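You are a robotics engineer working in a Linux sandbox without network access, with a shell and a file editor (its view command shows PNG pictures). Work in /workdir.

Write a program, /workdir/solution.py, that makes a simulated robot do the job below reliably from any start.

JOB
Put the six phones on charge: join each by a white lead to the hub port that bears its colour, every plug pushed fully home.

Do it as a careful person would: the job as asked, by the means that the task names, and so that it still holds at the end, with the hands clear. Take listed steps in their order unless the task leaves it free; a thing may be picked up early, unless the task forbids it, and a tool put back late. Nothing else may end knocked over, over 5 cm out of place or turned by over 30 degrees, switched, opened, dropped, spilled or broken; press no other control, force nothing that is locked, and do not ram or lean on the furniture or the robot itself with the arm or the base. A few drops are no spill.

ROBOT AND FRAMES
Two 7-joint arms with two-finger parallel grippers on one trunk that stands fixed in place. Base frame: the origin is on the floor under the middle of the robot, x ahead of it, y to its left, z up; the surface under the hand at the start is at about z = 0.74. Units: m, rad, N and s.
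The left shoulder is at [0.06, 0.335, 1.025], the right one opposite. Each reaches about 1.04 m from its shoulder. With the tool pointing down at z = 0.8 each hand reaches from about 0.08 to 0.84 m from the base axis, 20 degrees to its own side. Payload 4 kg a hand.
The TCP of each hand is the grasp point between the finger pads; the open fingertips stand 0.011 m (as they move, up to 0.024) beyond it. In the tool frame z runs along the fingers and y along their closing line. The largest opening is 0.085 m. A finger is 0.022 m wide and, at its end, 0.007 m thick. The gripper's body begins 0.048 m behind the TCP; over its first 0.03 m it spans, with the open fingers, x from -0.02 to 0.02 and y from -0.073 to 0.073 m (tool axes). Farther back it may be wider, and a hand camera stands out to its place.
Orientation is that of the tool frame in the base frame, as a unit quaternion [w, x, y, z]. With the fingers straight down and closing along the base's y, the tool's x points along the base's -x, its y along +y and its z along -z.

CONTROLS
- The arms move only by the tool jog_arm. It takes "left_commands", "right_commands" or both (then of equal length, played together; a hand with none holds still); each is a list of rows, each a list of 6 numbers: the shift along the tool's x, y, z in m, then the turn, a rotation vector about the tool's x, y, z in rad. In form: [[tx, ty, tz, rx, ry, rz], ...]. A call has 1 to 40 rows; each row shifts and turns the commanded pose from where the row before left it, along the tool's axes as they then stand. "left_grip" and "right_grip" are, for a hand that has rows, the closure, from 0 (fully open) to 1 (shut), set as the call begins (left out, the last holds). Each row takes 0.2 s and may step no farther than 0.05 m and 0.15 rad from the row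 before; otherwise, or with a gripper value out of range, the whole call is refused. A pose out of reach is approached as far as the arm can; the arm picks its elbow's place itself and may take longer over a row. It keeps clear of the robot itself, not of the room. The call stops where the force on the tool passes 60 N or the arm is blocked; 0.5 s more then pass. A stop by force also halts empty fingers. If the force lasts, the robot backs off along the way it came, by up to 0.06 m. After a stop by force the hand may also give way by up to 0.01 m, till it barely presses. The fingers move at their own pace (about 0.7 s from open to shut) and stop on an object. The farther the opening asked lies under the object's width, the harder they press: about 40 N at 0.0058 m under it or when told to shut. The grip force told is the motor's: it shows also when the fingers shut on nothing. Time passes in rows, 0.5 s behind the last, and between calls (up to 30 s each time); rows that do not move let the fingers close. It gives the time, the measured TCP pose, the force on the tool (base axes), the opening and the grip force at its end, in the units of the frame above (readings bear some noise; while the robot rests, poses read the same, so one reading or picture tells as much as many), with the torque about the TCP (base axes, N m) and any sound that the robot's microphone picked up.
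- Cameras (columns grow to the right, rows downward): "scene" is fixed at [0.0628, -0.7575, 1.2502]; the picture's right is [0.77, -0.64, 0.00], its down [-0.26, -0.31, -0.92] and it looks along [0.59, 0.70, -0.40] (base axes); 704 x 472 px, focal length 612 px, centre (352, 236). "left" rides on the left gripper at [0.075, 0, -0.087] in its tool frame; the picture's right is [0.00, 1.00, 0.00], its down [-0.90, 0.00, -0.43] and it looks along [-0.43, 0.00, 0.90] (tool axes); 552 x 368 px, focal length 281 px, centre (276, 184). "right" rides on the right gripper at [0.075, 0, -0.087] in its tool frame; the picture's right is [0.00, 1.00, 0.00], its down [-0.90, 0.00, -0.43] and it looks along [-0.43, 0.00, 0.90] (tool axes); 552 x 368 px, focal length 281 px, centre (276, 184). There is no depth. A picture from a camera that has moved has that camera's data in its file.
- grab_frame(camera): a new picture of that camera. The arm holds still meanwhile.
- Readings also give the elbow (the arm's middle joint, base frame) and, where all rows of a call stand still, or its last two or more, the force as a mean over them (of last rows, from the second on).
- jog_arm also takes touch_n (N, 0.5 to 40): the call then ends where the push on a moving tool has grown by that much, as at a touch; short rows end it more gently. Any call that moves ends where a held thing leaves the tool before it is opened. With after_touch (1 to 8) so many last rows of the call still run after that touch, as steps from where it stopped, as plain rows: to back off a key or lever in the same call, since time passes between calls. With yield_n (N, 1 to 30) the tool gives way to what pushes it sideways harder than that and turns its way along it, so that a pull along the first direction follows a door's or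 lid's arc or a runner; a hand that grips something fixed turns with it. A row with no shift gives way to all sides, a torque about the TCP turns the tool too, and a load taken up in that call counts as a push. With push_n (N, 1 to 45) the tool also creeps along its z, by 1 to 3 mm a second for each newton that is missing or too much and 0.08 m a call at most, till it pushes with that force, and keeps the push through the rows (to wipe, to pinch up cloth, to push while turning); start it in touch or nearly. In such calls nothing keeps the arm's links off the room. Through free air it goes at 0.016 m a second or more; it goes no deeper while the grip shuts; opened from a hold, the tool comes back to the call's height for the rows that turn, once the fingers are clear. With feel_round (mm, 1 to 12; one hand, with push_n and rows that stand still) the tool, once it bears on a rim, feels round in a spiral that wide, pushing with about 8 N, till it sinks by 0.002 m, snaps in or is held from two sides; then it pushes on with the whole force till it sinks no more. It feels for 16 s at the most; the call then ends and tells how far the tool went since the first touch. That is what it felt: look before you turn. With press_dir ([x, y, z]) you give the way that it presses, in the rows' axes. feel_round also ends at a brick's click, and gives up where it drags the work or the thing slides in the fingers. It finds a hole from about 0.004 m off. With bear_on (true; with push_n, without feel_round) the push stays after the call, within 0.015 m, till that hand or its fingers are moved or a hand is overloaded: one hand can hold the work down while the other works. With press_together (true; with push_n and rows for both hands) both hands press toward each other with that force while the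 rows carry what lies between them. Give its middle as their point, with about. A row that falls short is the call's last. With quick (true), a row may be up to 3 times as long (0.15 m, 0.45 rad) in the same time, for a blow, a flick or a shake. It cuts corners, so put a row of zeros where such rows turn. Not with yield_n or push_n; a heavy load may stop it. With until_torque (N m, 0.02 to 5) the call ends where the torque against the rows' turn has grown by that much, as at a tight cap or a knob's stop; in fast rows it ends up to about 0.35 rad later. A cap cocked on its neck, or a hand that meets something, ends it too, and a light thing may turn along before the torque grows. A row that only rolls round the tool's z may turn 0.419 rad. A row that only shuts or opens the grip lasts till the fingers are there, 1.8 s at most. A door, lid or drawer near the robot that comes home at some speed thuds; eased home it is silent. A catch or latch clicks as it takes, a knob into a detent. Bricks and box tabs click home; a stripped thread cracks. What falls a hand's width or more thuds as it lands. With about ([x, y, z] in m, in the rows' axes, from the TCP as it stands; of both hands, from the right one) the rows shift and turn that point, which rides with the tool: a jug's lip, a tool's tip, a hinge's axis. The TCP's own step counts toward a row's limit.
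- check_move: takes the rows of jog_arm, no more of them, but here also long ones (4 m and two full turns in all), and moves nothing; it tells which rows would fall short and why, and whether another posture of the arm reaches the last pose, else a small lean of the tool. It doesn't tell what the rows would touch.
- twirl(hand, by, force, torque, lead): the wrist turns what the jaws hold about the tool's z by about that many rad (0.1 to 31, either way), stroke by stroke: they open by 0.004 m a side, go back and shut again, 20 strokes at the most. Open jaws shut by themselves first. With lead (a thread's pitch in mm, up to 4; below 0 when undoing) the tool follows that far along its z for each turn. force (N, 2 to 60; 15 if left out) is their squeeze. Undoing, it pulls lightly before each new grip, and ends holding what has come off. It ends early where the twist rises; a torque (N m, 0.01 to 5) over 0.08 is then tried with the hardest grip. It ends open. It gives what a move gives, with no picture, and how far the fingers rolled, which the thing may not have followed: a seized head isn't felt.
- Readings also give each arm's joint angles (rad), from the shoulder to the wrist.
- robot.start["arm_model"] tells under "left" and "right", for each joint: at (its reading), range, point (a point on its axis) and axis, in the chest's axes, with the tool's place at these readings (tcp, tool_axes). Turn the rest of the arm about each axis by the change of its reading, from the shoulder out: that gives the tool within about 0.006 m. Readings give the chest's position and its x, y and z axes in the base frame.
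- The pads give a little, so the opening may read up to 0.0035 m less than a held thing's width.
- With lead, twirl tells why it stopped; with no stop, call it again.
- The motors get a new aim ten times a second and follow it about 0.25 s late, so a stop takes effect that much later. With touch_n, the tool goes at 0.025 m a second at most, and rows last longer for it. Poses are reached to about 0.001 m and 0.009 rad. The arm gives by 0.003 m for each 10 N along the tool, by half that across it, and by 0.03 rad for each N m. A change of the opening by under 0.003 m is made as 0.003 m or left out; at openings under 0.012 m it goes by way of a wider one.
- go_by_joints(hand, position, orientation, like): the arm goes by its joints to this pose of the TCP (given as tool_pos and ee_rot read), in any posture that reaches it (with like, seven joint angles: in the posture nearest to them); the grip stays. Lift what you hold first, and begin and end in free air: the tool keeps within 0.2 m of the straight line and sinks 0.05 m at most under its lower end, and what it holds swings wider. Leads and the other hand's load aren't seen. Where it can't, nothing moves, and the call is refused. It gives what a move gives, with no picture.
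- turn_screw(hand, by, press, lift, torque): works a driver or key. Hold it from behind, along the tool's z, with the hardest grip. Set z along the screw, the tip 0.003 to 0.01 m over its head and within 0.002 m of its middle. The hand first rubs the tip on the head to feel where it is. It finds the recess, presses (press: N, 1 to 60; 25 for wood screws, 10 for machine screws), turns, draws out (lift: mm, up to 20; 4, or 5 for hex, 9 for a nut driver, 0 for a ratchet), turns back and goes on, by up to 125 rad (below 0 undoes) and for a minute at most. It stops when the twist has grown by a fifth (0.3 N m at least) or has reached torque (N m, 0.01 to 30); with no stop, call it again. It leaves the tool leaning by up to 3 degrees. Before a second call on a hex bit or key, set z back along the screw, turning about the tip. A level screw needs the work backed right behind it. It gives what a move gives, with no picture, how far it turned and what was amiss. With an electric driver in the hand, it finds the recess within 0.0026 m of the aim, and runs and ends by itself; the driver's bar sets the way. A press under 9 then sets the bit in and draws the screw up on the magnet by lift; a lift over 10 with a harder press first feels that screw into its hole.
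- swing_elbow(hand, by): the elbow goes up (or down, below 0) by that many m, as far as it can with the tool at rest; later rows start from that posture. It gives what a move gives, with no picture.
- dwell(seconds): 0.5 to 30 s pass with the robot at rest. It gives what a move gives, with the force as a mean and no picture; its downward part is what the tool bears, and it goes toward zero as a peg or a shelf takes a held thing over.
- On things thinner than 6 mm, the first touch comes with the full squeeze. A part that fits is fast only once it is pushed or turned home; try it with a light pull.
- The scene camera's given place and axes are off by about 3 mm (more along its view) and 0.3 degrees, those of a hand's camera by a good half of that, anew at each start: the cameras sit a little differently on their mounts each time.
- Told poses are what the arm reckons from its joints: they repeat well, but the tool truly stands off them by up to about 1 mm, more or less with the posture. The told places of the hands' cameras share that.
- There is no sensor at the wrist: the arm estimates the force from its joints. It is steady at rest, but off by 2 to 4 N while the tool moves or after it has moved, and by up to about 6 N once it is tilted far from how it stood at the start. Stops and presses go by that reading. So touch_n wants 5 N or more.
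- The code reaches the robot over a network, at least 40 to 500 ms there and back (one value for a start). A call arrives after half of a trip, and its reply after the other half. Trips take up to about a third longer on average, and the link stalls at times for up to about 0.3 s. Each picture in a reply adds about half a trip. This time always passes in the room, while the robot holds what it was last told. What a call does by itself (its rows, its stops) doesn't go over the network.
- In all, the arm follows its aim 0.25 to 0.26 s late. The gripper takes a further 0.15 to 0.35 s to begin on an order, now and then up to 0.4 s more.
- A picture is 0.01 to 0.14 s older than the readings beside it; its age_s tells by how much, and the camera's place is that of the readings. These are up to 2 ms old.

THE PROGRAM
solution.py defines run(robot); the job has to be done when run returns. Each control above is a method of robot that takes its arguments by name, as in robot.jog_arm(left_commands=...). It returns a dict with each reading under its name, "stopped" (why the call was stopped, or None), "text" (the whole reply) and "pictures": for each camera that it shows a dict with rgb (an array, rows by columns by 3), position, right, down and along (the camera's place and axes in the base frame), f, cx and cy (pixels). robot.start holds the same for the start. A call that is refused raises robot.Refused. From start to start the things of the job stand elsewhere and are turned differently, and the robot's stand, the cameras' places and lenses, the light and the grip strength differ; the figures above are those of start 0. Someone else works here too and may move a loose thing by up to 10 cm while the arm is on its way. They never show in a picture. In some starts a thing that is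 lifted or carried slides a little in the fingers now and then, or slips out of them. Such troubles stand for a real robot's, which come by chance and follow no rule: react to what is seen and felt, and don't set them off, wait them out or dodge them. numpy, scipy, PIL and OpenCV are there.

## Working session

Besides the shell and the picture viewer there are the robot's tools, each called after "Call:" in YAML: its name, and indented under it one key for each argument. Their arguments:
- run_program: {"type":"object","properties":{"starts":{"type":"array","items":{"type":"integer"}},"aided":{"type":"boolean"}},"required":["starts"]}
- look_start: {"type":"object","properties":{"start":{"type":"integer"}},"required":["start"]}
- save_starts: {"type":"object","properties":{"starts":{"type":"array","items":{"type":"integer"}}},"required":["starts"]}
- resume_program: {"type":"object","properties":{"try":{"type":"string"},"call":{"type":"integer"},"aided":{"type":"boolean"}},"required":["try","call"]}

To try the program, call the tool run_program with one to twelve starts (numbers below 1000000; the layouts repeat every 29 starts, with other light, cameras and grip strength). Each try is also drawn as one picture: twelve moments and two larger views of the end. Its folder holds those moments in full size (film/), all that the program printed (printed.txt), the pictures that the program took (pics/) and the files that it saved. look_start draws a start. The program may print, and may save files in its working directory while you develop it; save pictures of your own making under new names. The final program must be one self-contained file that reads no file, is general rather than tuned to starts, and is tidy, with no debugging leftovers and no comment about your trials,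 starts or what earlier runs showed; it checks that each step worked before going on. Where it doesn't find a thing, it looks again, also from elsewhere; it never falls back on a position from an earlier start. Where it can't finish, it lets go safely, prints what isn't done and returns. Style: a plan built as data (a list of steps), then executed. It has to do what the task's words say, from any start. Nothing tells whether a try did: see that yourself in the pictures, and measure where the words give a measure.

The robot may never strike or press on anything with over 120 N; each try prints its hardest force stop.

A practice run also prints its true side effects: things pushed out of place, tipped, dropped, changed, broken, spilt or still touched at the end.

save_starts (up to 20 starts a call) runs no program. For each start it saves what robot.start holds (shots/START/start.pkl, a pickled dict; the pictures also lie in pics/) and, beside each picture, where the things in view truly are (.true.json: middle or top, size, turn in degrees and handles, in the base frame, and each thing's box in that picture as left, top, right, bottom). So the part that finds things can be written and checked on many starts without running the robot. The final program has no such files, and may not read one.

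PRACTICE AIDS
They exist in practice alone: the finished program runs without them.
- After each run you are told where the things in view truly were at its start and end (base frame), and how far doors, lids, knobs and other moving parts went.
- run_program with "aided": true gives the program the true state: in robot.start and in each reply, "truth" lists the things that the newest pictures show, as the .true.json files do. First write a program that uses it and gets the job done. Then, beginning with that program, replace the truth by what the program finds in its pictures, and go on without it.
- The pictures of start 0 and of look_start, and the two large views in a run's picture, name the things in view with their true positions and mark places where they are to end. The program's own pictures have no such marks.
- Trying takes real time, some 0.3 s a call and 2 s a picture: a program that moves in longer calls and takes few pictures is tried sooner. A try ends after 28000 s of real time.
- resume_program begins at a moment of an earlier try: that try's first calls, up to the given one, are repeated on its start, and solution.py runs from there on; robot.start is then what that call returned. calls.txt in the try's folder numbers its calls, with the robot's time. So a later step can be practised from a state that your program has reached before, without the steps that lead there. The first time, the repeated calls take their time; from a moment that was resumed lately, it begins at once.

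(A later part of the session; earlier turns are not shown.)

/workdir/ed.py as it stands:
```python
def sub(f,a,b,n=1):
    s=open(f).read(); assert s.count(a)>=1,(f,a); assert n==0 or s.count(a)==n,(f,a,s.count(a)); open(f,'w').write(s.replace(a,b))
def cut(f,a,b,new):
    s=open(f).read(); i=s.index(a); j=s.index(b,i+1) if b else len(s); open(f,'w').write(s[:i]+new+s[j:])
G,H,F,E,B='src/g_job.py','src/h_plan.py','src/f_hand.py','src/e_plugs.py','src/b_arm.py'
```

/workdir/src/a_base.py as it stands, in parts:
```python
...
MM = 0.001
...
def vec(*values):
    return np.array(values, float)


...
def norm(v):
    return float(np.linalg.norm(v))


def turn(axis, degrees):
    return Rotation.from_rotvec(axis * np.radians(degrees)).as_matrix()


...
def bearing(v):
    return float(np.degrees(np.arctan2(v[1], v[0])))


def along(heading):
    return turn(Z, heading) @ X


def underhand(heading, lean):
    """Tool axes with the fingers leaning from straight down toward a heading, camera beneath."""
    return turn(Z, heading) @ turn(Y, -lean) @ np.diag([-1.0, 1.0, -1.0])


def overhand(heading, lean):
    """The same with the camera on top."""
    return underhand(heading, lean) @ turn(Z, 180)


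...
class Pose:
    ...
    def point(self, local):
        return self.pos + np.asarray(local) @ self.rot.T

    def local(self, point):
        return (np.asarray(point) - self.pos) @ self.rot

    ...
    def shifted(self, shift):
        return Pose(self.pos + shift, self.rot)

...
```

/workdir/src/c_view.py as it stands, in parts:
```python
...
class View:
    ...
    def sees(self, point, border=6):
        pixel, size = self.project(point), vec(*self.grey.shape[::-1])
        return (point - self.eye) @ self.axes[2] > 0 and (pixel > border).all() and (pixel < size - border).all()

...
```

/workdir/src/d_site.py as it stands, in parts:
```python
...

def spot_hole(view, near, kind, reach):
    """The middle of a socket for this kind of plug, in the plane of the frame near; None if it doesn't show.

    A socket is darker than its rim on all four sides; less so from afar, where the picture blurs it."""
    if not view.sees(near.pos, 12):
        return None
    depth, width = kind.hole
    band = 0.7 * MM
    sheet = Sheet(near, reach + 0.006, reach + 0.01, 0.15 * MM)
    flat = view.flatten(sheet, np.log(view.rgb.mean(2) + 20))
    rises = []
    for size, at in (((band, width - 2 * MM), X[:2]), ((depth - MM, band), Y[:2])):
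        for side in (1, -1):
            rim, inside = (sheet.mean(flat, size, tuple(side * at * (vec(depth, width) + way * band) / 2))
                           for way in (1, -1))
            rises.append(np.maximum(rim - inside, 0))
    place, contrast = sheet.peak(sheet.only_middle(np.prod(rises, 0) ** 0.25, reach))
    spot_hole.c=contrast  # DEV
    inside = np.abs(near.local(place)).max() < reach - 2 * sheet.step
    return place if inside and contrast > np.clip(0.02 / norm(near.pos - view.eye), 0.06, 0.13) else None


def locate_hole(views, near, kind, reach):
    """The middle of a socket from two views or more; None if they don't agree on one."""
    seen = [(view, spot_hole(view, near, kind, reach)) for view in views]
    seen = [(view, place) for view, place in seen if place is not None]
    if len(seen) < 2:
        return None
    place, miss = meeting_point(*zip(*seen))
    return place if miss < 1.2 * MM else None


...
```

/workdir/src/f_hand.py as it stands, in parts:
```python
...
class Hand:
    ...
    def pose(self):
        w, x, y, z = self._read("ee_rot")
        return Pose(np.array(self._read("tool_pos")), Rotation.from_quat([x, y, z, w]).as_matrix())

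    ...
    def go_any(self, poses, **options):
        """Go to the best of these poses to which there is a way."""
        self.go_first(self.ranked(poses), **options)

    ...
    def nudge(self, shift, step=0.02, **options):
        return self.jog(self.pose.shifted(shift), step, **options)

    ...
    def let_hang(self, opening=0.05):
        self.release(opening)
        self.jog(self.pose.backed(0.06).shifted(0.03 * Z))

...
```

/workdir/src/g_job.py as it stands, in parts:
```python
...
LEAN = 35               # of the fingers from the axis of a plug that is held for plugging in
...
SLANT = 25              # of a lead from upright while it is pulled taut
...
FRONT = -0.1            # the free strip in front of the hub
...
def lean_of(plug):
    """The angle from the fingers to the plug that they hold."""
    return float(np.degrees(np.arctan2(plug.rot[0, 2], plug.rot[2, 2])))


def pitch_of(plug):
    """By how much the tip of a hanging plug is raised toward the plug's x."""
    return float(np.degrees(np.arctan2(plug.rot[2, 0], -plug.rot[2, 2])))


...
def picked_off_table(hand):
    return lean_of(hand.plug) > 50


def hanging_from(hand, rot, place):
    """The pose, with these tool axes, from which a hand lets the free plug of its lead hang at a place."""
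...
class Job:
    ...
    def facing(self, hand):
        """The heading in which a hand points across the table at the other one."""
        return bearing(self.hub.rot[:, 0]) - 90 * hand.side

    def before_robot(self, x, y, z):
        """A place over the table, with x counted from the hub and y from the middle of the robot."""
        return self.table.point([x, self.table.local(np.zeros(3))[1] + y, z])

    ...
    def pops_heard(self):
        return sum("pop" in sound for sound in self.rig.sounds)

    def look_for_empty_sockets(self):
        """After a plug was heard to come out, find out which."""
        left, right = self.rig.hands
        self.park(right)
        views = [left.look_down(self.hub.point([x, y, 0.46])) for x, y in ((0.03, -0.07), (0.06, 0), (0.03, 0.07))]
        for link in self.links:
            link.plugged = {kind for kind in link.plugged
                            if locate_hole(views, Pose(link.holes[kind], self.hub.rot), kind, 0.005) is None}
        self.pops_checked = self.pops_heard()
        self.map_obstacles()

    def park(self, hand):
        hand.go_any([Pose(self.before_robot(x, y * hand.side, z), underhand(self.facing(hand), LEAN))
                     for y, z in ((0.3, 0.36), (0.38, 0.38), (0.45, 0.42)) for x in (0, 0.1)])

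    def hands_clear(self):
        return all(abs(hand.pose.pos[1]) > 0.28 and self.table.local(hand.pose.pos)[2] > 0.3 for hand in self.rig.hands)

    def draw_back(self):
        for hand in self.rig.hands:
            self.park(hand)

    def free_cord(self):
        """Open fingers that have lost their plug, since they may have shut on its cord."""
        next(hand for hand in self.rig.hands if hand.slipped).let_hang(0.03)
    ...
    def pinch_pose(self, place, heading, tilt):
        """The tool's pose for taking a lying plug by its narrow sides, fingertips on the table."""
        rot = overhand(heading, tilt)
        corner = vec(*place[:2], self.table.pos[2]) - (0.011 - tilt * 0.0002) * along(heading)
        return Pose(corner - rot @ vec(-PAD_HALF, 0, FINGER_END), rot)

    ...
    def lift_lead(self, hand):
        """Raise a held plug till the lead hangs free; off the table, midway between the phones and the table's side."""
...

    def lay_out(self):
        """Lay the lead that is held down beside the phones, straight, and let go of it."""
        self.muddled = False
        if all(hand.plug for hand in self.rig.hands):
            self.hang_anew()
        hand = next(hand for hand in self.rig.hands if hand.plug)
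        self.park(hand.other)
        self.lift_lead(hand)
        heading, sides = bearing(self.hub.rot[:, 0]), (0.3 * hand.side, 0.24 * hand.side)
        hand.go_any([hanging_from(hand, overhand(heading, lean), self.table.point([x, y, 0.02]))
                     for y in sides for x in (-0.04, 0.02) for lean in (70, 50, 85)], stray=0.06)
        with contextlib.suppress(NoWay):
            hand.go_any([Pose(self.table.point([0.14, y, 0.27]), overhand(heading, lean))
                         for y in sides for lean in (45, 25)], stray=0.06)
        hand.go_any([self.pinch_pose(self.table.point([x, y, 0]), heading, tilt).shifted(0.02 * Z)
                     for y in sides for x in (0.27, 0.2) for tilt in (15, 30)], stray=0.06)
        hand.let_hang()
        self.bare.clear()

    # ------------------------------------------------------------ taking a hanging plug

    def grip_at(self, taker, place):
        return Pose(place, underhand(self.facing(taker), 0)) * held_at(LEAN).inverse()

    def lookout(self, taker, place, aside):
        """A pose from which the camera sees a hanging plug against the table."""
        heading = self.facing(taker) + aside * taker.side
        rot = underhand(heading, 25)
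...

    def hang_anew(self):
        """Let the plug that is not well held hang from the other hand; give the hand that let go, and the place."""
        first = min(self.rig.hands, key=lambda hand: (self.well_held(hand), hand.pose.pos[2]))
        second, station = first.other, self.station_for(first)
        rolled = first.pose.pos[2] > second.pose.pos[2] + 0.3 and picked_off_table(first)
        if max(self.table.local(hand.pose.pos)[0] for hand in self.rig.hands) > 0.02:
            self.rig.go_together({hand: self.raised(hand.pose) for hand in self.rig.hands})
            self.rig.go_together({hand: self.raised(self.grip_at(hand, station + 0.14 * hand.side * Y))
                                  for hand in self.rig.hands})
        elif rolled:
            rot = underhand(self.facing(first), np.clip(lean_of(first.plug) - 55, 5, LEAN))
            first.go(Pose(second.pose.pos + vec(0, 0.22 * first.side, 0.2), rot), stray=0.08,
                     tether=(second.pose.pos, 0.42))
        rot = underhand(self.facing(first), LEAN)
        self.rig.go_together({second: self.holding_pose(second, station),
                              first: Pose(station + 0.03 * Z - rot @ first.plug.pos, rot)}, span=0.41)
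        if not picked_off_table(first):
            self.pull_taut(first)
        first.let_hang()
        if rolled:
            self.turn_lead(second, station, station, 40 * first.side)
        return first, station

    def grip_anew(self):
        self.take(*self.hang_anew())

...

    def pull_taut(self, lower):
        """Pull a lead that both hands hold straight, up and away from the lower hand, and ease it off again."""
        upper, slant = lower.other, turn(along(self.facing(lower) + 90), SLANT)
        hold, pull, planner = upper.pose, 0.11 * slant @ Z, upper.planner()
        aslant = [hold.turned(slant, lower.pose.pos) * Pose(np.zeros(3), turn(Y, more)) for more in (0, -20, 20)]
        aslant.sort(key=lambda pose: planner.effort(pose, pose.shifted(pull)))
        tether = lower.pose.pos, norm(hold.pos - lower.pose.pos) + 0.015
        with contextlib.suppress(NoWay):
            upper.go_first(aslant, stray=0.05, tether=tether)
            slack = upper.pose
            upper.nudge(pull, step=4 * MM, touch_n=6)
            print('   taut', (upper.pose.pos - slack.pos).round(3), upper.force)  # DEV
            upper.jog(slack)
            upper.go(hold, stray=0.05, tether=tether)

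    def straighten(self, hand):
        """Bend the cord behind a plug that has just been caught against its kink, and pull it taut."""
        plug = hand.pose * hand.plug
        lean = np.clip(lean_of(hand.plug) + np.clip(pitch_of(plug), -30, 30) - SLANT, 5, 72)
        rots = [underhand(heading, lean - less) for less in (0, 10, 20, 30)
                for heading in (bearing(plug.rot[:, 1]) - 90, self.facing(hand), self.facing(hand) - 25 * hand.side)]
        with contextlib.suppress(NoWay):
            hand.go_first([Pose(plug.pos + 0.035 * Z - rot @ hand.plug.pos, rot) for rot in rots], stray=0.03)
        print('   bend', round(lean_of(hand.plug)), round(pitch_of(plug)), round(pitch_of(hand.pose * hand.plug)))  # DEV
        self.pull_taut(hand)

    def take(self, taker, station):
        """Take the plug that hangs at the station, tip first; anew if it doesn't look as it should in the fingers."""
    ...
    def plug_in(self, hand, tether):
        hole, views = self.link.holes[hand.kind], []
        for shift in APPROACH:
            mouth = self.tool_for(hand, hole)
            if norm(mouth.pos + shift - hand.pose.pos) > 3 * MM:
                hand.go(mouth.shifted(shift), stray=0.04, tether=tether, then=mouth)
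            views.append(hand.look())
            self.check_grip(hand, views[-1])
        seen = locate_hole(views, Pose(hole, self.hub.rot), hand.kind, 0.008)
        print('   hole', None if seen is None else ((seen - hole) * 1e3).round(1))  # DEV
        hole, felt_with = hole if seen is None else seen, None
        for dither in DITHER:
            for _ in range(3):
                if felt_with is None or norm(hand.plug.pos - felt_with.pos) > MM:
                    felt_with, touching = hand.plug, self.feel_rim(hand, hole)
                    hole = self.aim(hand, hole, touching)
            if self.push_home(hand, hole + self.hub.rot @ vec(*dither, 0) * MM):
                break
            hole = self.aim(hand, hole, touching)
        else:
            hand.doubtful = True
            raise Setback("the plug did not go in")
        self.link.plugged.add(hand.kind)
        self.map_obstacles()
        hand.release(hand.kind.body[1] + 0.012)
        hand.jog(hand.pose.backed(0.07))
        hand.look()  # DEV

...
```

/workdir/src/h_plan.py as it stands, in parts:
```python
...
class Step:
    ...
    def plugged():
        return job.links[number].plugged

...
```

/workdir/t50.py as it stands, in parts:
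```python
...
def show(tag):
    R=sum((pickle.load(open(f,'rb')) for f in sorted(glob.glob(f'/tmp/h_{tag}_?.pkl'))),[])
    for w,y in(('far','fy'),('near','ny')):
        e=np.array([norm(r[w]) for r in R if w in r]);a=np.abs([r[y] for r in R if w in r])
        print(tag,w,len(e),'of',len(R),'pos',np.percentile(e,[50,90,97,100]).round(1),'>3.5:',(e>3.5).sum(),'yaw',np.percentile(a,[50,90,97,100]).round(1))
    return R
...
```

```bash
cd /workdir && cat src/e_plugs.py src/z_dev.py; cat t62.py; cat t9.py
```

```text
# ---------------------------------------------------------------- plugs in pictures

ROUNDING = 0.85 * MM                    # of a plug's edges
SLEEVE_RADII = 2.8 * MM, 2.3 * MM       # of the sleeve behind its body


@dataclass
class Sighting:
    """A plug as seen: where the middle of its body is, and where it points."""
    view: View
    kind: Kind
    pos: np.ndarray
    heading: float
    score: float
    crowding: float


def relief(view):
    """For each pixel, by what share it is brighter than the table round it."""
    small = cv2.resize(view.grey, None, fx=0.25, fy=0.25, interpolation=cv2.INTER_AREA).astype(np.uint8)
    floor = 0.85 * np.median(small[:small.shape[0] * 3 // 5])
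    window = 2 * int(np.clip(3.0 / (view.eye[2] - TABLE_ABOUT), 7, 25)) + 1
    ground = cv2.resize(cv2.medianBlur(np.maximum(small, np.uint8(floor)), window), view.grey.shape[::-1])
    return (view.grey / (ground + 1.0) - 1).astype(np.float32)


def darkness(view):
    """1 on black things such as the hub's mains cable, 0 on the table and its shadows."""
    return np.clip((-0.3 - relief(view)) / 0.2, 0, 1)


def whiteness(view, hidden):
    """The same as the relief on white things; 0 on the table, on colours and on hidden blocks."""
    white = np.maximum(relief(view), 0) * (saturation(view.rgb) < 0.25)
    for block in hidden:
        corners = block.frame.point(list(itertools.product(*zip(block.low, block.high))))
        if ((corners - view.eye) @ view.axes[2]).min() > 0.01:
            cv2.fillConvexPoly(white, cv2.convexHull(view.project(corners).astype(np.int32)), 0)
    return white


def match_outline(view, white, frame, kind, reach):
    """How well a plug fits near the origin of a frame whose x is the way it points and whose y is its width.

    Gives the place of the body's middle, the score, and how much white lies right beside it."""
    thick, wide, long = kind.body
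    sight = (frame.pos - view.eye) @ frame.rot
    long, wide = vec(long, wide) + 0.25 * thick * np.abs(sight[:2] / sight[2])
    sheet = Sheet(frame, reach + 0.034, reach + 0.026, 0.7 * MM)
    flat = view.flatten(sheet, white)
    row, column = sheet.middle
    level = max(np.percentile(flat[row - 8:row + 9, column - 8:column + 9], 80), 0.25)
    flat = np.clip((flat / level - 0.2) / 0.5, 0, 1).astype(np.float32)

    def pair(size, x, y):
        return sheet.mean(flat, size, (x, y)) + sheet.mean(flat, size, (x, -y))

    neck = np.minimum(sheet.mean(flat, (0.008, 0.003), (-long / 2 - 0.005, 0)),
                      sheet.mean(flat, (0.008, 0.003), (-long / 2 - 0.014, 0)) + 0.2)
    flanks = pair((long, 0.003), 0, wide / 2 + 0.0018) / 2
    shoulders = pair((0.003, wide / 2 - 0.003), -long / 2 - 0.002, wide / 4 + 0.0025) / 2
    ahead = sheet.mean(flat, (0.006, 0.006), (long / 2 + kind.tip[2] + 0.004, 0))
    rim = pair((long - 0.001, 0.002), 0, wide / 2 - 0.0013) / 2
    ends = sum(sheet.mean(flat, (0.002, wide - 0.001), (x, 0)) for x in (long / 2 - 0.0013, 0.0013 - long / 2)) / 2
    score = (0.3 * sheet.mean(flat, (long, wide)) + 0.3 * rim + 0.2 * ends + 0.2 * neck
             - 0.35 * flanks - 0.25 * shoulders - 0.15 * ahead)
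    score = sheet.only_middle(score, reach)
    best = np.unravel_index(score.argmax(), sheet.shape)
    return sheet.point(*best), float(score[best]), float(pair((0.026, 0.011), 0, wide / 2 + 0.0075)[best])


def lying_plugs(view, area, half_x, half_y, hidden):
    """The plugs that lie on the table round the origin of the frame area, the clearest first."""
    white, dark = whiteness(view, hidden), darkness(view)
    sheet = Sheet(area.shifted(0.005 * Z), half_x, half_y, 1.5 * MM)
    flat = view.flatten(sheet, np.clip((white - 0.08) / 0.3, 0, 1))
    bulk = sheet.mean(flat, (0.0095, 0.0095))
    bulk = np.where(bulk > 0.8, bulk + sheet.mean(flat, (0.018, 0.018)), 0) * (sheet.mean(flat, (0.05, 0.05)) < 0.6)
    found = []
    for _ in range(40):
        if bulk.max() <= 0:
            break
        row, column = np.unravel_index(bulk.argmax(), bulk.shape)
        cv2.circle(bulk, (int(column), int(row)), 9, 0, -1)
        place = sheet.point(row, column)

        def attempt(kind, heading, reach):
            pos, score, crowding = match_outline(view, white, Pose(place, turn(Z, heading)), kind, reach)
            return Sighting(view, kind, pos, wrap(heading), score, crowding)

        best = max((attempt(kind, heading, 0.008) for kind in (LARGE, SMALL) for heading in range(0, 360, 15)),
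                   key=lambda plug: plug.score)
        place = best.pos
        best = max((attempt(kind, best.heading + more, 0.003) for kind in (LARGE, SMALL) for more in range(-10, 11, 2)),
                   key=lambda plug: plug.score)
        if best.score > 0.68:
            beside = Sheet(Pose(best.pos, turn(Z, best.heading)), 0.012, best.kind.body[1] / 2 + 0.013, MM)
            found.append(replace(best, crowding=best.crowding + 3 * float(view.flatten(beside, dark).mean())))
    found.sort(key=lambda plug: -plug.score)
    return [plug for k, plug in enumerate(found) if all(norm(plug.pos - other.pos) > 0.011 for other in found[:k])]


@functools.cache
def plug_edges(kind):
    """The edges of a plug's body and tip, cut into stretches: starts, ends, the normals of the two faces that
    meet there, how round they are, and the widths of those faces."""
    edges = []
    for size, length, rounding in ((kind.body, -kind.body[2], ROUNDING), (kind.tip, kind.tip[2], ROUNDING / 3)):
        half = vec(*size) / 2 - rounding
        for axis, a, b in itertools.product(range(3), (1, -1), (1, -1)):
            way, one, two = np.roll(np.eye(3), -axis, 0)
            middle = length / 2 * Z + half * (a * one + b * two)
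            pieces = stretches(middle - half * way, middle + half * way, int(np.ceil(size[axis] / 0.003)))
            edges += [(start, end, (a * one, b * two), rounding, (two @ size, one @ size))
                      for start, end in zip(*pieces) if length < 0 or start[2] > 0.002]
    return [np.array(part) for part in zip(*edges)]


def plug_outline(kind, eye):
    """The lines that a plug shows from a point, in its own frame: starts, ends, outward normals, and whether
    each is a border of the white part."""
    starts, ends, faces, rounding, widths = plug_edges(kind)
    middles = (starts + ends) / 2
    shown = (faces * unit(eye - middles)[:, None]).sum(2) * widths
    border, crease = shown.prod(1) < 0, (shown.min(1) > 1.5 * MM) & (middles[:, 2] < 0)
    normals = unit(np.cross(ends - starts, eye - middles))
    normals *= np.sign((normals * faces.sum(1)).sum(1, keepdims=True))
    bulge = rounding[:, None] * np.where(border[:, None], normals, unit(faces.sum(1)))
    across = unit(np.cross(Z, eye))
    by_sleeve = (faces[..., 2].min(1) < 0) & (np.abs(middles @ across) < 0.0035)
    kept = (border | crease) & ~by_sleeve
    lines = list(zip(*(part[kept] for part in (starts + bulge, ends + bulge, normals, border & (middles[:, 2] < 0)))))
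    for normal in (across, -across):
        sleeve = (radius * normal - (kind.body[2] + back) * Z for radius, back in zip(SLEEVE_RADII, (0.004, 0.01)))
        lines += [(start, end, normal, True) for start, end in zip(*stretches(*sleeve, 2))]
    return [np.array(part) for part in zip(*lines)]


def middle_of(plug, kind):
    return plug.point([0, 0, -kind.body[2] / 2])


def slide_outline(view, kind, plug, reach, count=1):
    """Slide a plug's outline over a picture by up to so many pixels; the best scores, and the poses there.

    Its two sides and the lines across it all have to show."""
    starts, ends, _, _ = plug_outline(kind, plug.local(view.eye))
    a, b = view.project(plug.point(starts)), view.project(plug.point(ends))
    ways = (b - a) @ [1j, -1]
    lengths, ways = np.abs(ways), ways ** 2 / np.abs(ways)
    parts = np.where(np.abs(ends - starts)[:, 2] < 1e-6, 2, starts @ np.cross(Z, plug.local(view.eye)) > 0)
    corner = np.floor(np.minimum(a, b).min(0)).astype(int)
    size = np.ceil(np.maximum(a, b).max(0)).astype(int) - corner + 1
    templates = np.zeros((3, size[1], size[0], 2), np.float32)
    weights = np.column_stack([ways.real, ways.imag]) / np.bincount(parts, 4 * lengths)[parts, None]
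    for share in (0.125, 0.375, 0.625, 0.875):
        columns, rows = np.round(a + share * (b - a) - corner).astype(int).T
        np.add.at(templates, (parts, rows, columns), weights)
    window = cv2.warpAffine(view.edge_ways, np.float32([[1, 0, reach - corner[0]], [0, 1, reach - corner[1]]]),
                            tuple(int(n) for n in size + 2 * reach), flags=cv2.INTER_NEAREST)
    scores = np.array([cv2.matchTemplate(window, template, cv2.TM_CCORR) for template in templates])
    scores = (scores.mean(0) + scores.min(0)) / 2
    if reach > 50:
        clutter = cv2.blur(np.linalg.norm(window, axis=2), (41, 41))
        scores -= 0.6 * clutter[size[1] // 2:, size[0] // 2:][:len(scores), :len(scores)]
    scale = (plug.pos - view.eye) @ view.axes[2] / view.lens[0, 0]
    found = []
    for _ in range(count):
        _, score, _, best = cv2.minMaxLoc(scores)
        cv2.circle(scores, best, 10, -1, -1)
        found.append((score, plug.shifted(scale * (vec(*best) - reach) @ view.axes[:2])))
    return found


def fit_plug(views, kind, guesses, freedom, trust, reaches=(3, 2, 1.5)):
    """The pose of a plug whose outline fits all pictures, as it was in the last one, and the share that shows.

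    Guesses are its poses in the pictures. Freedom tells by how many mm they may be off along the last camera's axes,
    and by how many degrees about the plug's. Trust tells how sure it is that the plug is brighter than its ground."""
    def moved(change, k):
        sway = change[6 + 3 * k:9 + 3 * k] if k < len(views) - 1 else 0
        rot = Rotation.from_rotvec(np.radians(change[3:6])).as_matrix()
        return (guesses[k] * Pose(middle - rot @ middle, rot)).shifted((change[:3] + sway) * MM @ views[-1].axes)

    def misses(change):
        return np.concatenate([weight * ((view.project(moved(change, k).point(points)) - pixels) * normals).sum(1)
                               for k, (view, (points, pixels, normals, weight)) in enumerate(zip(views, edges))])

    def costs(change):
        gaps = misses(change) * 4 / reach
        return np.concatenate([reach / 4 * np.sign(gaps) * np.sqrt(np.log1p(gaps ** 2)), 0.3 * change / spread])

    middle = vec(0, 0, -kind.body[2] / 2)
    spread = np.concatenate([freedom, np.full(3 * len(views) - 3, 0.7)])
    change = np.zeros(len(spread))
    for reach in reaches:
        edges = []
        for k, view in enumerate(views):
            pose = moved(change, k)
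            starts, ends, outward, white = plug_outline(kind, pose.local(view.eye))
            pixels, normals, steep = seek_edges(view, pose.point(starts), pose.point(ends),
                                                pose.point(starts - 2 * MM * outward), reach, trust * white)
            edges.append(((starts + ends) / 2, pixels, normals, np.clip((steep - 3) / 10, 0.01, 1)))
        change = least_squares(costs, change, max_nfev=12).x
    weights = np.concatenate([edge[3] for edge in edges])
    near = np.exp(-(misses(change) / weights / 0.8) ** 2)
    return moved(change, len(views) - 1), float((weights * near).mean())


def hanging_pose(kind, middle, heading, pitch, roll):
    rot = turn(Z, heading) @ turn(X, roll) @ underhand(0, pitch)
    return Pose(middle + kind.body[2] / 2 * rot[:, 2], rot)


def upright_spots(view, near, kind):
    """Where a picture seems to show the middle of a plug that hangs about straight, with scores."""
    heading, spots = bearing(near - view.eye), []
    for share, yaw, roll in itertools.product((0.85, 1, 1.18), range(-60, 91, 30), range(-20, 21, 10)):
        guess = hanging_pose(kind, view.eye + share * (near - view.eye), heading + yaw, 0, roll)
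        spots += [(score, middle_of(plug, kind)) for score, plug in slide_outline(view, kind, guess, 90, 5)]
    kept = []
    for score, place in sorted(spots, key=lambda spot: -spot[0]):
        if all(norm(view.project(place) - view.project(other)) > 6 for _, other in kept):
            kept.append((score, place))
    return kept[:25]


def bright_spots(view, near, kind):
    """Where a picture shows bright blobs of a plug's size near a place, with scores."""
    scale = (near - view.eye) @ view.axes[2] / view.lens[0, 0]
    middle = view.project(near).astype(int)
    smooth = cv2.GaussianBlur(view.grey, (0, 0), 0.35 * kind.body[1] / scale)
    xx, yy, xy = (cv2.Sobel(smooth, -1, *order) for order in ((2, 0), (0, 2), (1, 1)))
    bulge = -(xx + yy) / 2 - np.hypot((xx - yy) / 2, xy)
    peaks = np.argwhere((bulge == cv2.dilate(bulge, np.ones((11, 11)))) & (bulge > 0))
    peaks = sorted((peak for peak in peaks if norm(peak[::-1] - middle) < 120), key=lambda peak: -bulge[tuple(peak)])
    return [(0.5 * bulge[tuple(peak)] / bulge[tuple(peaks[0])],
             near + scale * (peak[::-1] - view.project(near)) @ view.axes[:2]) for peak in peaks[:12]]


def paired_spots(views, near, kind, find_spots):
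    """The likeliest places where spots of two pictures meet."""
    pairs = []
    for spots in itertools.product(*(find_spots(view, near, kind) for view in views)):
        scores, places = zip(*spots)
        place, miss = meeting_point(views, places)
        if miss < 0.004 and (np.abs(place - near) < (0.07, 0.09, 0.07)).all():
            pairs.append((sum(scores) - 30 * miss, place))
    places = []
    for _, place in sorted(pairs, key=lambda pair: -pair[0]):
        if all(norm(place - other) > 0.008 for other in places):
            places.append(place)
    return places[:3]


def best_fit(views, kind, guesses, reach, near):
    """The pose of a plug that is within so many pixels of one of these guesses, and the share of it that shows.

    The share counts for less where the plug is far from the place near."""
    matches = []
    for guess in guesses:
        scores, plugs = zip(*(slide_outline(view, kind, guess, reach)[0] for view in views))
        place, miss = meeting_point(views, [plug.pos for plug in plugs])
        matches.append((np.mean(scores) - 30 * miss, Pose(place, guess.rot)))
    fits = [fit_plug(views, kind, [guess] * len(views), [20] * 6, 0.6)
            for _, guess in sorted(matches, key=lambda match: -match[0])[:8]]
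    fits = [(plug, share - 3 * max(0, norm(plug.pos - near) - 0.05)) for plug, share in fits]
    return max(fits, key=lambda fit: fit[1], default=(None, 0))


def hanging_plug(views, near, kind):
    """The pose of a plug that hangs near a place, from two pictures, and the share of it that shows.

    Its x points back toward the last camera."""
    plug, share = None, 0
    for find_spots, tilt in ((upright_spots, 20), (bright_spots, 60)):
        if share < 0.78:
            tilts = [pair for pair in itertools.product(range(-tilt, tilt + 1, 20), range(-tilt, tilt + 1, 10))
                     if np.hypot(*pair) < 1.2 * tilt]
            guesses = [hanging_pose(kind, place, bearing(place - views[-1].eye) + yaw, *pair)
                       for place in paired_spots(views, near, kind, find_spots)
                       for yaw in range(-80, 81, 20) for pair in tilts]
            plug, share = max((plug, share), best_fit(views, kind, guesses, 11, near), key=lambda fit: fit[1])
    hanging_plug.share = share  # DEV
    if plug and plug.local(views[-1].eye)[0] < 0:
        plug = plug * Pose(np.zeros(3), turn(Z, 180))
    return plug, share


def follow_plug(view, kind, last, reach):
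    """The pose of a plug that may have shifted across the picture by so many pixels, and the share of it that shows."""
    guesses = [last] + [guess for _, guess in slide_outline(view, kind, last, reach, 2)]
    fits = [fit_plug([view], kind, [guess], (1, 1, 0.05, 0.1, 0.1, 0.1), 0.3, (2, 1.5)) for guess in guesses]
    return max(fits, key=lambda fit: fit[1] - 10 * norm(fit[0].pos - last.pos))


def follow_hanging(view, kind, last):
    """The same for a plug that hangs, and so keeps its height."""
    plug, share = follow_plug(view, kind, last, 24)
    sight = middle_of(plug, kind) - view.eye
    return plug.shifted(sight * (last.pos[2] - plug.pos[2]) / sight[2]), share


def refit_hanging(views, kind, last):
    """The same from all pictures of the plug, unless the last one shows that it has moved."""
    turns = [Rotation.from_rotvec(last.rot @ np.radians(change)).as_matrix()
             for change in itertools.product((0, -14, 14), repeat=3)]
    together = best_fit(views, kind, [last.turned(rot, middle_of(last, kind)) for rot in turns], 14, last.pos)
    alone = follow_hanging(views[-1], kind, last)
    return together if together[1] > 0.85 * alone[1] else alone


# ---- development shim
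import pickle as _pk, time as _tm, traceback as _tb, builtins as _bi, sys as _sys
_dbg = []
def print(*a, **k):
    if not _dbg: _dbg.append(open('dbg.txt', 'w'))
    line = ' '.join(str(x) for x in a)
    _dbg[0].write(f'[{_Rec.n}] {line}\n'); _dbg[0].flush()
    if not line.startswith((' ', '>')): _bi.print(line[:110])
class _Rec:
    n = 0
    def __init__(s, r):
        s._r = r; s.start = r.start; s.Refused = r.Refused; s.f = open('log.pkl', 'wb'); _pk.dump(('start', {}, r.start), s.f)
        s.truth = r.start.get('truth')
    def __getattr__(s, name):
        def f(**k):
            _Rec.n += 1
            try: rep = getattr(s._r, name)(**k)
            except s._r.Refused as e:
                _pk.dump((name, k, str(e)), s.f); s.f.flush(); print('   REFUSED', name, str(e)[:150]); raise
            d = dict(rep)
            if name != 'grab_frame': d.pop('pictures', None); d.pop('truth', None)
            else: d['pictures'] = {c: dict(p, rgb=cv2.imencode('.png', p['rgb'])[1]) for c, p in d['pictures'].items()}
            _pk.dump((name, k, d), s.f); s.f.flush()
            if rep.get('truth') is not None: s.truth = rep['truth']
            if rep.get('stopped') and 'touch_n' not in k: print('   STOPPED', name, rep['stopped'][:150])
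            return rep
        return f
def _true(self, kind, near, r=.1):
    T=[x for x in (self.rig.robot.truth or []) if x['name'].startswith(kind.name) and x['centre'][2]>.755 and norm(np.array(x['centre'])-near)<r]
    return min(T,key=lambda x:norm(np.array(x['centre'])-near)) if T else None
def _report(self, what, plug, kind, share, hand=None):
    c=plug.point([0,0,-.011]);x=_true(self,kind,c,.03);o=''
    if x: o=f"err {((c-x['centre'])*1e3).round(1)} yaw {wrap(bearing(plug.rot[:,1])-x['yaw'],180):.0f} tilt {np.degrees(np.arccos(-plug.rot[2,2])):.0f}/{x.get('tilt')}"
    if hand: p=hand.pose.inverse()*plug;o+=f" moved {((p.pos-hand.plug.pos)*1e3).round(1)} grip {(p.local(PAD_CORNER)*1e3).round(1)} lean {lean_of(p):.0f}"
    print('   ',what,round(share,2),o)
Job.report=_report
_sight=Job.sight_hanging
def _sh(self,taker,station):
    p,views=_sight(self,taker,station)
    if p is None:
        x=_true(self,taker.kind,station)
        print('   unseen',round(hanging_plug.share,2),x and (((np.array(x['centre'])-.011*Z-station)*1e3).round(),x['yaw'],x.get('tilt')));return p,views
    d=p.rot.T@-Z;print('   hang',taker.name,((p.pos-station)*1e3).round(),'ypr',np.round([wrap(bearing(p.rot[:,1])-90-self.facing(taker)),pitch_of(p),np.degrees(np.arcsin(d[1]))]))
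    self.report('far',p,taker.kind,hanging_plug.share)
    return p,views
Job.sight_hanging=_sh
_run = run
def run(robot):
    np.set_printoptions(precision=4, suppress=True, linewidth=170)
    try: _run(_Rec(robot))
    except Exception: print('ERROR', _tb.format_exc()); _tb.print_exc(file=_sys.stdout)
def _restore(robot, run, call):
    f = open(f'/workdir/runs/{run}/log.pkl', 'rb'); st = {}
    for i in range(call + 1):
        r = _pk.load(f)[2]
        if not isinstance(r, str): st.update(r)
    st.update(robot.start); robot.start = st
def _pp(p): return None if p is None else (p.pos, p.rot)
def _snap(job):
    if not job.links: return
    d = dict(hub=_pp(job.hub), holes={(l.colour, k.name): p for l in job.links for k, p in l.holes.items()}, plugged=[(l.colour, k.name) for l in job.links for k in l.plugged], tried=job.tried,
             bare=[(h.name, s) for h, s in job.bare], hands=[(h.mount, _pp(h.plug)) for h in job.rig.hands])
    with open('state.pkl', 'ab') as f: _pk.dump((_Rec.n, d), f)
def _resume(robot, run, call):
    _restore(robot, run, call); f = open(f'/workdir/runs/{run}/state.pkl', 'rb'); job = Job(robot); K = dict(large=LARGE, small=SMALL)
    while f.peek(1):
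        n, x = _pk.load(f)
        if n <= call: d = x
    job.hub = Pose(*d['hub']); job.table = job.hub.shifted(-HUB_HEIGHT * Z); job.tried = d['tried']
    job.bare = {(getattr(job.rig, h), s) for h, s in d['bare']}
    job.links = [Link(c, {K[k]: d['holes'][c, k] for k in K}, {K[k] for k in K if (c, k) in d['plugged']}) for c in sorted(HUES, key=lambda c: -d['holes'][c, 'large'][1])]
    job.map_obstacles()
    for h, (m, p) in zip(job.rig.hands, d['hands']): h.mount, h.plug, h.held_width = m, p and Pose(*p), h.opening
    return job
def _resumed(job):
    return _setup(job.rig.robot) if '_setup' in globals() else job
from t58 import *
import re
for run in ('029_start14','032_start87','032_start92'):
    L=load('runs/'+run,False)
    for l in open(f'runs/{run}/dbg.txt'):
        if '> see which' in l:
            c=int(re.match(r'\[(\d+)\]',l)[1]);j=job_at(run,c);g=[i for i in range(c+1,c+14) if L[i][0]=='grab_frame'][:3];V=pics(run,g)
            out=[]
            for k in j.links:
                for kind in k.plugged:
                    near=Pose(k.holes[kind],j.hub.rot);cs=[]
                    for v in V: spot_hole.c=0;spot_hole(v,near,kind,.005);cs.append(round(spot_hole.c,2))
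                    if max(cs)>.08: out.append((k.colour,kind.name,cs,locate_hole(V,near,kind,.005) is not None))
            free=[]
            for k in j.links:
                for kind in (LARGE,SMALL):
                    if kind not in k.plugged:
                        near=Pose(k.holes[kind],j.hub.rot);cs=[]
                        for v in V: spot_hole.c=0;spot_hole(v,near,kind,.005);cs.append(round(spot_hole.c,2))
                        free.append((kind.name[0],cs))
            print(run,c,g,out,'\n    free',free[:6])
from mock import *
import traceback
from multiprocessing import Pool
def retry(j,f):
    for j.attempt in range(4):
        try: f();j.attempt=0;return
        except NoWay as e:
            builtins.print('  retry',f.__name__,e)
            if j.attempt==3: raise
class Blank:
    def flatten(s,sheet,im): return np.zeros(sheet.shape,np.float32)
_wo=Job.ways_out
def ways_out(s,h,p):
    dev.whiteness=lambda v,h:np.zeros(1);dev.darkness=lambda v:0;w=_wo(s,h,replace(p,view=Blank()));s.way=w[0] if w else 0;builtins.print('  drag',s.table.local(p.pos).round(2),w[:1]);return w
Job.ways_out=ways_out
def one(start,verbose,colours):
    H=stub_site(start);r=Mock(start,verbose);j=Job(r);L,R=j.rig.hands
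    P=true_plugs(start)
    dev.lying_plugs=lambda v,a,hx,hy,hid:[p for p in P if (np.abs(a.local(p.pos)[:2])<(hx,hy)).all()]
    dev.hanging_plug=lambda v,near,k:(Pose(near,underhand(j.facing(L if k is LARGE else R),0)),1)
    dev.follow_plug=lambda v,k,last,f:(last,1);dev.refit_hanging=lambda v,k,last:(last,1)
    dev.spot_hole=lambda v,near,k,r:near.pos;dev.spot_hole.c=1
    Job.report=lambda *a:None;Job.push_home=lambda s,h,m:(h.jog(s.tool_for(h,m).shifted(-.007*Z)),True)[1]
    Job.feel_rim=lambda s,h,m:s.tool_for(h,m)
    dev.print=lambda *a,**k:None
    j.survey();dev.whiteness=lambda v,h:None
    for n,colour in enumerate(colours):
        j.turn_to(j.links[n]);side=1 if n<3 else -1;kind=LARGE if n<3 else SMALL
        mine=[p for p in true_plugs(start) if p.kind is kind and side*H.local(p.pos)[1]>0]
        P[:]=[mine[n%3] if n%3<len(mine) else Sighting(None,kind,H.point([.12+.06*(n%3),(.36-.08*(n%3))*side,-.037]),0,.9,0)];j.bare.clear()
        
        for _ in range(2):
            if not (L.plug or R.plug): j.pick_up();j.tried=[];P[0].pos=P[0].pos+getattr(j,'way',0)
            j.way=0
        if n%3==0 and 'lay' in sys.argv:
            j.lay_out();P[:]=[Sighting(None,kind,H.point([-.05,.3*side,-.037]),180,.9,0)];j.pick_up();j.tried=[]
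        j.hand_over()
        if n%3==1 and 'lay' in sys.argv:
            h=R if n<3 else L;p=h.pose*h.plug;q=p.turned(turn(p.rot[:,1],0),p.pos);h.plug=held_at(55);j.straighten(h);h.let_hang();j.take(h,j.station_for(h))
        if 'mud' in sys.argv:
            if n%3: j.grip_anew()
            if n%3==2: j.cross_over({L:Pose(H.point([.05,H.local(j.links[n].holes[SMALL])[1]+.24,.24]),underhand(-60,35)),R:j.tool_for(R,j.links[n].holes[SMALL]).shifted(vec(.02,0,.085))})
            j.lay_out();P[:]=[Sighting(None,kind,H.point([-.05,.3*side,-.037]),180,.9,0)];j.pick_up();j.tried=[];j.hand_over()
        if 'kink' in sys.argv:
            j.grip_anew();h=min(j.rig.hands,key=lambda h:h.pose.pos[2]);st=j.station_for(h);pl=Pose(st,underhand(j.facing(h)-24*(n%2),(58,-50,35)[n%3]))
            h.let_hang();h.go(grip_for(h,pl));h.grip(pl,h.kind);dev.print=builtins.print;j.straighten(h);dev.print=lambda *a,**k:None;h.let_hang();j.take(h,st)
        if 'slip' in sys.argv:
            j.grip_anew()
            if n%3: j.cross_over({L:Pose(H.point([.05,H.local(j.links[n].holes[SMALL])[1]+.24,.24]),underhand(-60,35)),R:j.tool_for(R,j.links[n].holes[SMALL]).shifted(vec(.02,0,.085))})
            (L,R)[n%2].plug=None;j.hand_over()
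            if n==5: j.let_go();break
        if not (j.well_held(L) and j.well_held(R)): retry(j,j.grip_anew)
        retry(j,j.plug_phone)
        if 'un' in sys.argv:
            if n%3==1 and 'hub' in sys.argv: retry(j,j.plug_hub);j.link.plugged={LARGE};j.map_obstacles()
            else: r.w=.0065
            r.touch=1;retry(j,j.unplug);r.w=r.touch=None;retry(j,j.hand_over);(L if R.doubtful else R).plug=None;j.attempt=2;j.hand_over();j.attempt=0;retry(j,j.grip_anew);retry(j,j.plug_phone)
        retry(j,j.plug_hub)
    j.draw_back();assert j.hands_clear()
    return r.t,r.n
def go(s):
    t=time.time()
    try: builtins.print(s,STAND[s],one(s,'v' in sys.argv,'purple red orange yellow green blue'.split()),round(time.time()-t),flush=True)
    except Setback as e: builtins.print(s,STAND[s],e,[f'{f.name}:{f.lineno}' for f in traceback.extract_tb(e.__traceback__)][2:-1],flush=True)
if __name__=='__main__':
    with Pool(2) as P: P.map(go,[int(a) for a in sys.argv[1:] if a.isdigit()] or list(STAND),1)
```

```bash
cd /workdir && rm -rf src_old6 && cp -r src src_old6 && cat > p1.py <<'EOF'
from ed import *
D='src/d_site.py'
# 1
sub(G,'''    def hang_anew(self):
        """Let the plug that is not well held hang from the other hand; give the hand that let go, and the place."""
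''','''    def hang_anew(self, unkink=False):
        """Let the plug that is not well held hang from the other hand; give the hand that let go, and the place."""
''')
sub(G,'''        if not picked_off_table(first):
            self.pull_taut(first)
''','''        if unkink and first.doubtful:
            self.pull_taut(first, 0)
''')
sub(G,"self.take(*self.hang_anew())","self.take(*self.hang_anew(unkink=True))")
# 2
sub(G,'''    def pull_taut(self, lower):
        """Pull a lead that both hands hold straight, up and away from the lower hand, and ease it off again."""
        upper, slant = lower.other, turn(along(self.facing(lower) + 90), SLANT)
''','''    def pull_taut(self, lower, degrees):
        """Pull a lead straight, slanting away from the lower hand by so many degrees, and ease it off again."""
        upper, slant = lower.other, turn(along(self.facing(lower) + 90), degrees)
''')
sub(G,'''        lean = np.clip(lean_of(hand.plug) + np.clip(pitch_of(plug), -30, 30) - SLANT, 5, 72)
        rots = [underhand(heading, lean - less) for less in (0, 10, 20, 30)
''','''        slant = SLANT * (pitch_of(plug) > 0)
        lean = lean_of(hand.plug) + np.clip(pitch_of(plug), -30, 30) - slant
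        rots = [underhand(heading, np.clip(lean - less, 22, 72)) for less in (0, 10, 20, 30)
''')
sub(G,"        self.pull_taut(hand)\n","        self.pull_taut(hand, slant)\n")
# 3
cut(D,'def spot_hole(','    depth, width = kind.hole','''def match_hole(view, near, kind, reach):
    """The likeliest middle of a socket for this kind of plug, in the plane of the frame near, and its contrast.

    A socket is darker than its rim on all four sides."""
    if not view.sees(near.pos, 12):
        return near.pos, 0
''')
cut(D,'    spot_hole.c=contrast','def locate_hole','''    return place, contrast * (np.abs(near.local(place)).max() < reach - 2 * sheet.step)


def spot_hole(view, near, kind, reach):
    """The middle of a socket; None if it doesn't show. It shows less from afar, where the picture blurs it."""
    place, contrast = match_hole(view, near, kind, reach)
    spot_hole.c=contrast  # DEV
    return place if contrast > np.clip(0.02 / norm(near.pos - view.eye), 0.06, 0.13) else None


''')
cut(G,'        for link in self.links:\n            link.plugged = {kind','        self.pops_checked = self.pops_heard()','''        empty = []
        for link in self.links:
            for kind in link.plugged:
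                socket = Pose(link.holes[kind], self.hub.rot), kind, 0.005
                if locate_hole(views, *socket) is not None:
                    empty.append((np.median([match_hole(view, *socket)[1] for view in views]), link, kind))
        for _, link, kind in sorted(empty, key=lambda entry: -entry[0])[:self.pops_heard() - self.pops_checked]:
            link.plugged.remove(kind)
''')
sub(G,'''                hand.doubtful = True
                self.link.plugged.clear()
''','''                hand.doubtful = True
                self.pops_checked += 1
                self.link.plugged.clear()
''')
# 4
cut(G,'    def park(self, hand):','    def hands_clear','''    def park(self, hand):
        """Take a hand up and to its own side; where it is hemmed in, it first feels its way out."""
        places = [self.before_robot(x, y * hand.side, z)
                  for y, z in ((0.3, 0.36), (0.38, 0.38), (0.45, 0.42)) for x in (0, 0.1)]
        try:
            hand.go_any([Pose(place, underhand(self.facing(hand), LEAN)) for place in places])
        except NoWay:
            hand.nudge(vec(0, 0.07 * hand.side, 0.05), step=5 * MM, touch_n=8)
            hand.arm.refused.clear()
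            hand.go_any([Pose(place, rot) for rot in (hand.pose.rot, underhand(self.facing(hand), LEAN))
                         for place in places])

''')
# 5
cut(G,'    def lay_out(self):','    # ------------------------------------------------------------ taking a hanging','''    def lay_out(self):
        """Lay the lead that is held down beside the phones, straight, and let go of it.

        At every other attempt a plug of the other hand's kind is laid in front of the hub, for that hand to take."""
        self.muddled = False
        if all(hand.plug for hand in self.rig.hands):
            self.hang_anew()
        hand = next(hand for hand in self.rig.hands if hand.plug)
        self.park(hand.other)
        self.lift_lead(hand)
        heading, sides = bearing(self.hub.rot[:, 0]), (0.3 * hand.side, 0.24 * hand.side)
        hand.go_any([hanging_from(hand, overhand(heading, lean), self.table.point([x, y, 0.02]))
                     for y in sides for x in (-0.04, 0.02) for lean in (70, 50, 85)], stray=0.06)
        midway, ends = [(0.14, y) for y in sides], [(x, y) for y in sides for x in (0.27, 0.2)]
        if hand.wrong_end and self.attempt % 2:
            heading, midway = self.facing(hand), [(FRONT, 0.12 * hand.side)]
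            ends = [(FRONT + 0.015, y * hand.side) for y in (-0.07, -0.02)]
        with contextlib.suppress(NoWay):
            hand.go_any([Pose(self.table.point([x, y, 0.27]), overhand(heading, lean))
                         for x, y in midway for lean in (45, 25)], stray=0.06)
        hand.go_any([self.pinch_pose(self.table.point([x, y, 0]), heading, tilt).shifted(0.02 * Z)
                     for x, y in ends for tilt in (15, 30)], stray=0.06)
        hand.let_hang()
        self.bare.clear()

''')
EOF
python3 p1.py && cat build.py && cat mock.py | head -80
```

```text
import sys,glob
# build.py [final | exp.py]
parts=[f for f in sorted(glob.glob('src/[a-y]_*.py'))]
a=sys.argv[1] if len(sys.argv)>1 else ''
s=''.join(open(f).read() for f in parts)
if a.endswith('.py'): s+=open(a).read()
if a=='final': s=''.join(l for l in s.splitlines(True) if not l.rstrip().endswith('# DEV'))
if a!='final': s+=open('src/z_dev.py').read()
open('solution.py','w').write(s.rstrip()+'\n')
compile(s,'solution.py','exec'); print(len(s.split('\n')),'lines')
"""kinematic mock: no contact, no pictures"""
from dev import *
import dev,builtins
class Mock:
    class Refused(Exception): pass
    def __init__(s,start,verbose=False):
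        d=pickle.load(open(f'/workdir/shots/{start}/start.pkl','rb'));s.start={k:v for k,v in d.items() if k!='pictures'};s.st=dict(s.start);s.v=verbose
        s.arm={h:Arm(d['arm_model'][h],np.array(d['chest position'])) for h in('left','right')};s.t=0;s.n=0;s.minmargin=9
    def set(s,h,q):
        p,R=s.arm[h].chain(q[None])[:2];x,y,z,w=Rotation.from_matrix(R[0]).as_quat()
        s.st.update({h+'_joint angles':q.tolist(),h+'_tool_pos':p[0].tolist(),h+'_ee_rot':[w,x,y,z],'t':round(s.t,1),'stopped':None,'text':''});return dict(s.st)
    def go_by_joints(s,hand,position,orientation,like):
        q=np.array(like);dq=np.abs(q-s.st[hand+'_joint angles']);s.t+=.9+dq.max()/.35;s.n+=1
        if s.v:
            f=sys._getframe(3)
            while f.f_code.co_name in('go','go_first','carry','look_down','go_together','go_any','_travel','follow'): f=f.f_back
            print(f'{f.f_code.co_name:10s}',hand[0],np.round(position,2),q.round(2),'dq',dq.max().round(2),'J',dq.argmax()+1)
        return s.set(hand,q)
    def jog_arm(s,**k):
        h='left' if 'left_commands' in k else 'right';q=np.array(s.st[h+'_joint angles']);P=toolpose(s.st,h);A=s.arm[h]
        for r in k[h+'_commands'][:20 if sys._getframe(4).f_code.co_name=='pull_taut' and 'touch_n' in k else 7 if getattr(s,'touch',0) and 'touch_n' in k else 99]:
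            P=P*Pose(np.array(r[:3]),Rotation.from_rotvec(r[3:]).as_matrix());s.t+=.2
            for _ in range(8):
                m,J=A._miss(q[None],P);q=np.clip(q+J[0].T@np.linalg.solve(J[0]@J[0].T+1e-5*np.eye(6),m[0]),A.low,A.high)
            if norm(m[0])>(.03 if sys._getframe(3).f_code.co_name=='let_hang' or sys._getframe(4).f_code.co_name=='pull_taut' else 1e-3): raise Setback(f'jog fell short {h} {P.pos} {q}')
        s.t+=.7;s.st[h+'_ft_force']=[0,0,k.get('push_n',0)]
        if h+'_grip' in k: s.st[h+'_width']=max(.085*(1-k[h+'_grip']),getattr(s,'w',None) or (.016 if h=='left' else .012));s.t+=.6
        return dict(s.set(h,q),stopped='touch' if 'touch_n' in k else None,heard='pop' if sys._getframe(4).f_code.co_name=='pull_out' else None)
    def dwell(s,seconds): s.t+=seconds;return s.set('left',np.array(s.st['left_joint angles']))
    def grab_frame(s,camera): s.t+=.4;return {'pictures':{camera:dict(rgb=np.zeros((4,4,3),np.uint8),right=X,down=Y,along=Z,f=1,cx=1,cy=1)}}
STAND={0:(.522,-.05),1:(.422,-.05),2:(.472,0),3:(.422,.05),4:(.372,-.05),5:(.372,0),7:(.522,-.15),12:(.372,-.15),18:(.422,-.1),27:(.522,-.1),28:(.372,-.1),21:(.422,0),13:(.522,0)}
SOCK=dict(red=(.078,.088,.1147),yellow=(.078,0,.1147),blue=(.078,-.088,.1147),purple=(.14,.088,.1367),orange=(.14,0,.1367),green=(.14,-.088,.1367))
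def stub_site(start):
    H=Pose(vec(*STAND[start],.781),np.eye(3))
    dev.find_hub=lambda v:H;dev.measure_hub=lambda v,r:H;dev.find_mount=lambda s,t:CAMERA+0
    dev.find_sockets=lambda v,h:[H.point(p) for p in SOCK.values()]
    dev.read_colours=lambda v,h,s:[Link(c,{LARGE:H.point([0,y,0]),SMALL:H.point(SOCK[c])}) for c,y in zip('blue green yellow orange red purple'.split(),PORT_ROW)][::-1]
    dev.locate_hole=lambda v,near,k,r:near.pos
    return H
def true_plugs(start):
    out=[]
    for s in range(start,90,29):
        for f in glob.glob(f'/workdir/shots/{s}/pics/*.true.json'):
            d=json.load(open(f));d=d if isinstance(d,list) else d.get('things',d)
            for x in d:
                if 'plug' in x['name'] and all(norm(np.array(x['centre'])-p.pos)>.005 for p in out):
                    out.append(Sighting(None,LARGE if x['name'][0]=='l' else SMALL,np.array(x['centre']),x['yaw']+90,.9,0))
    return out
```

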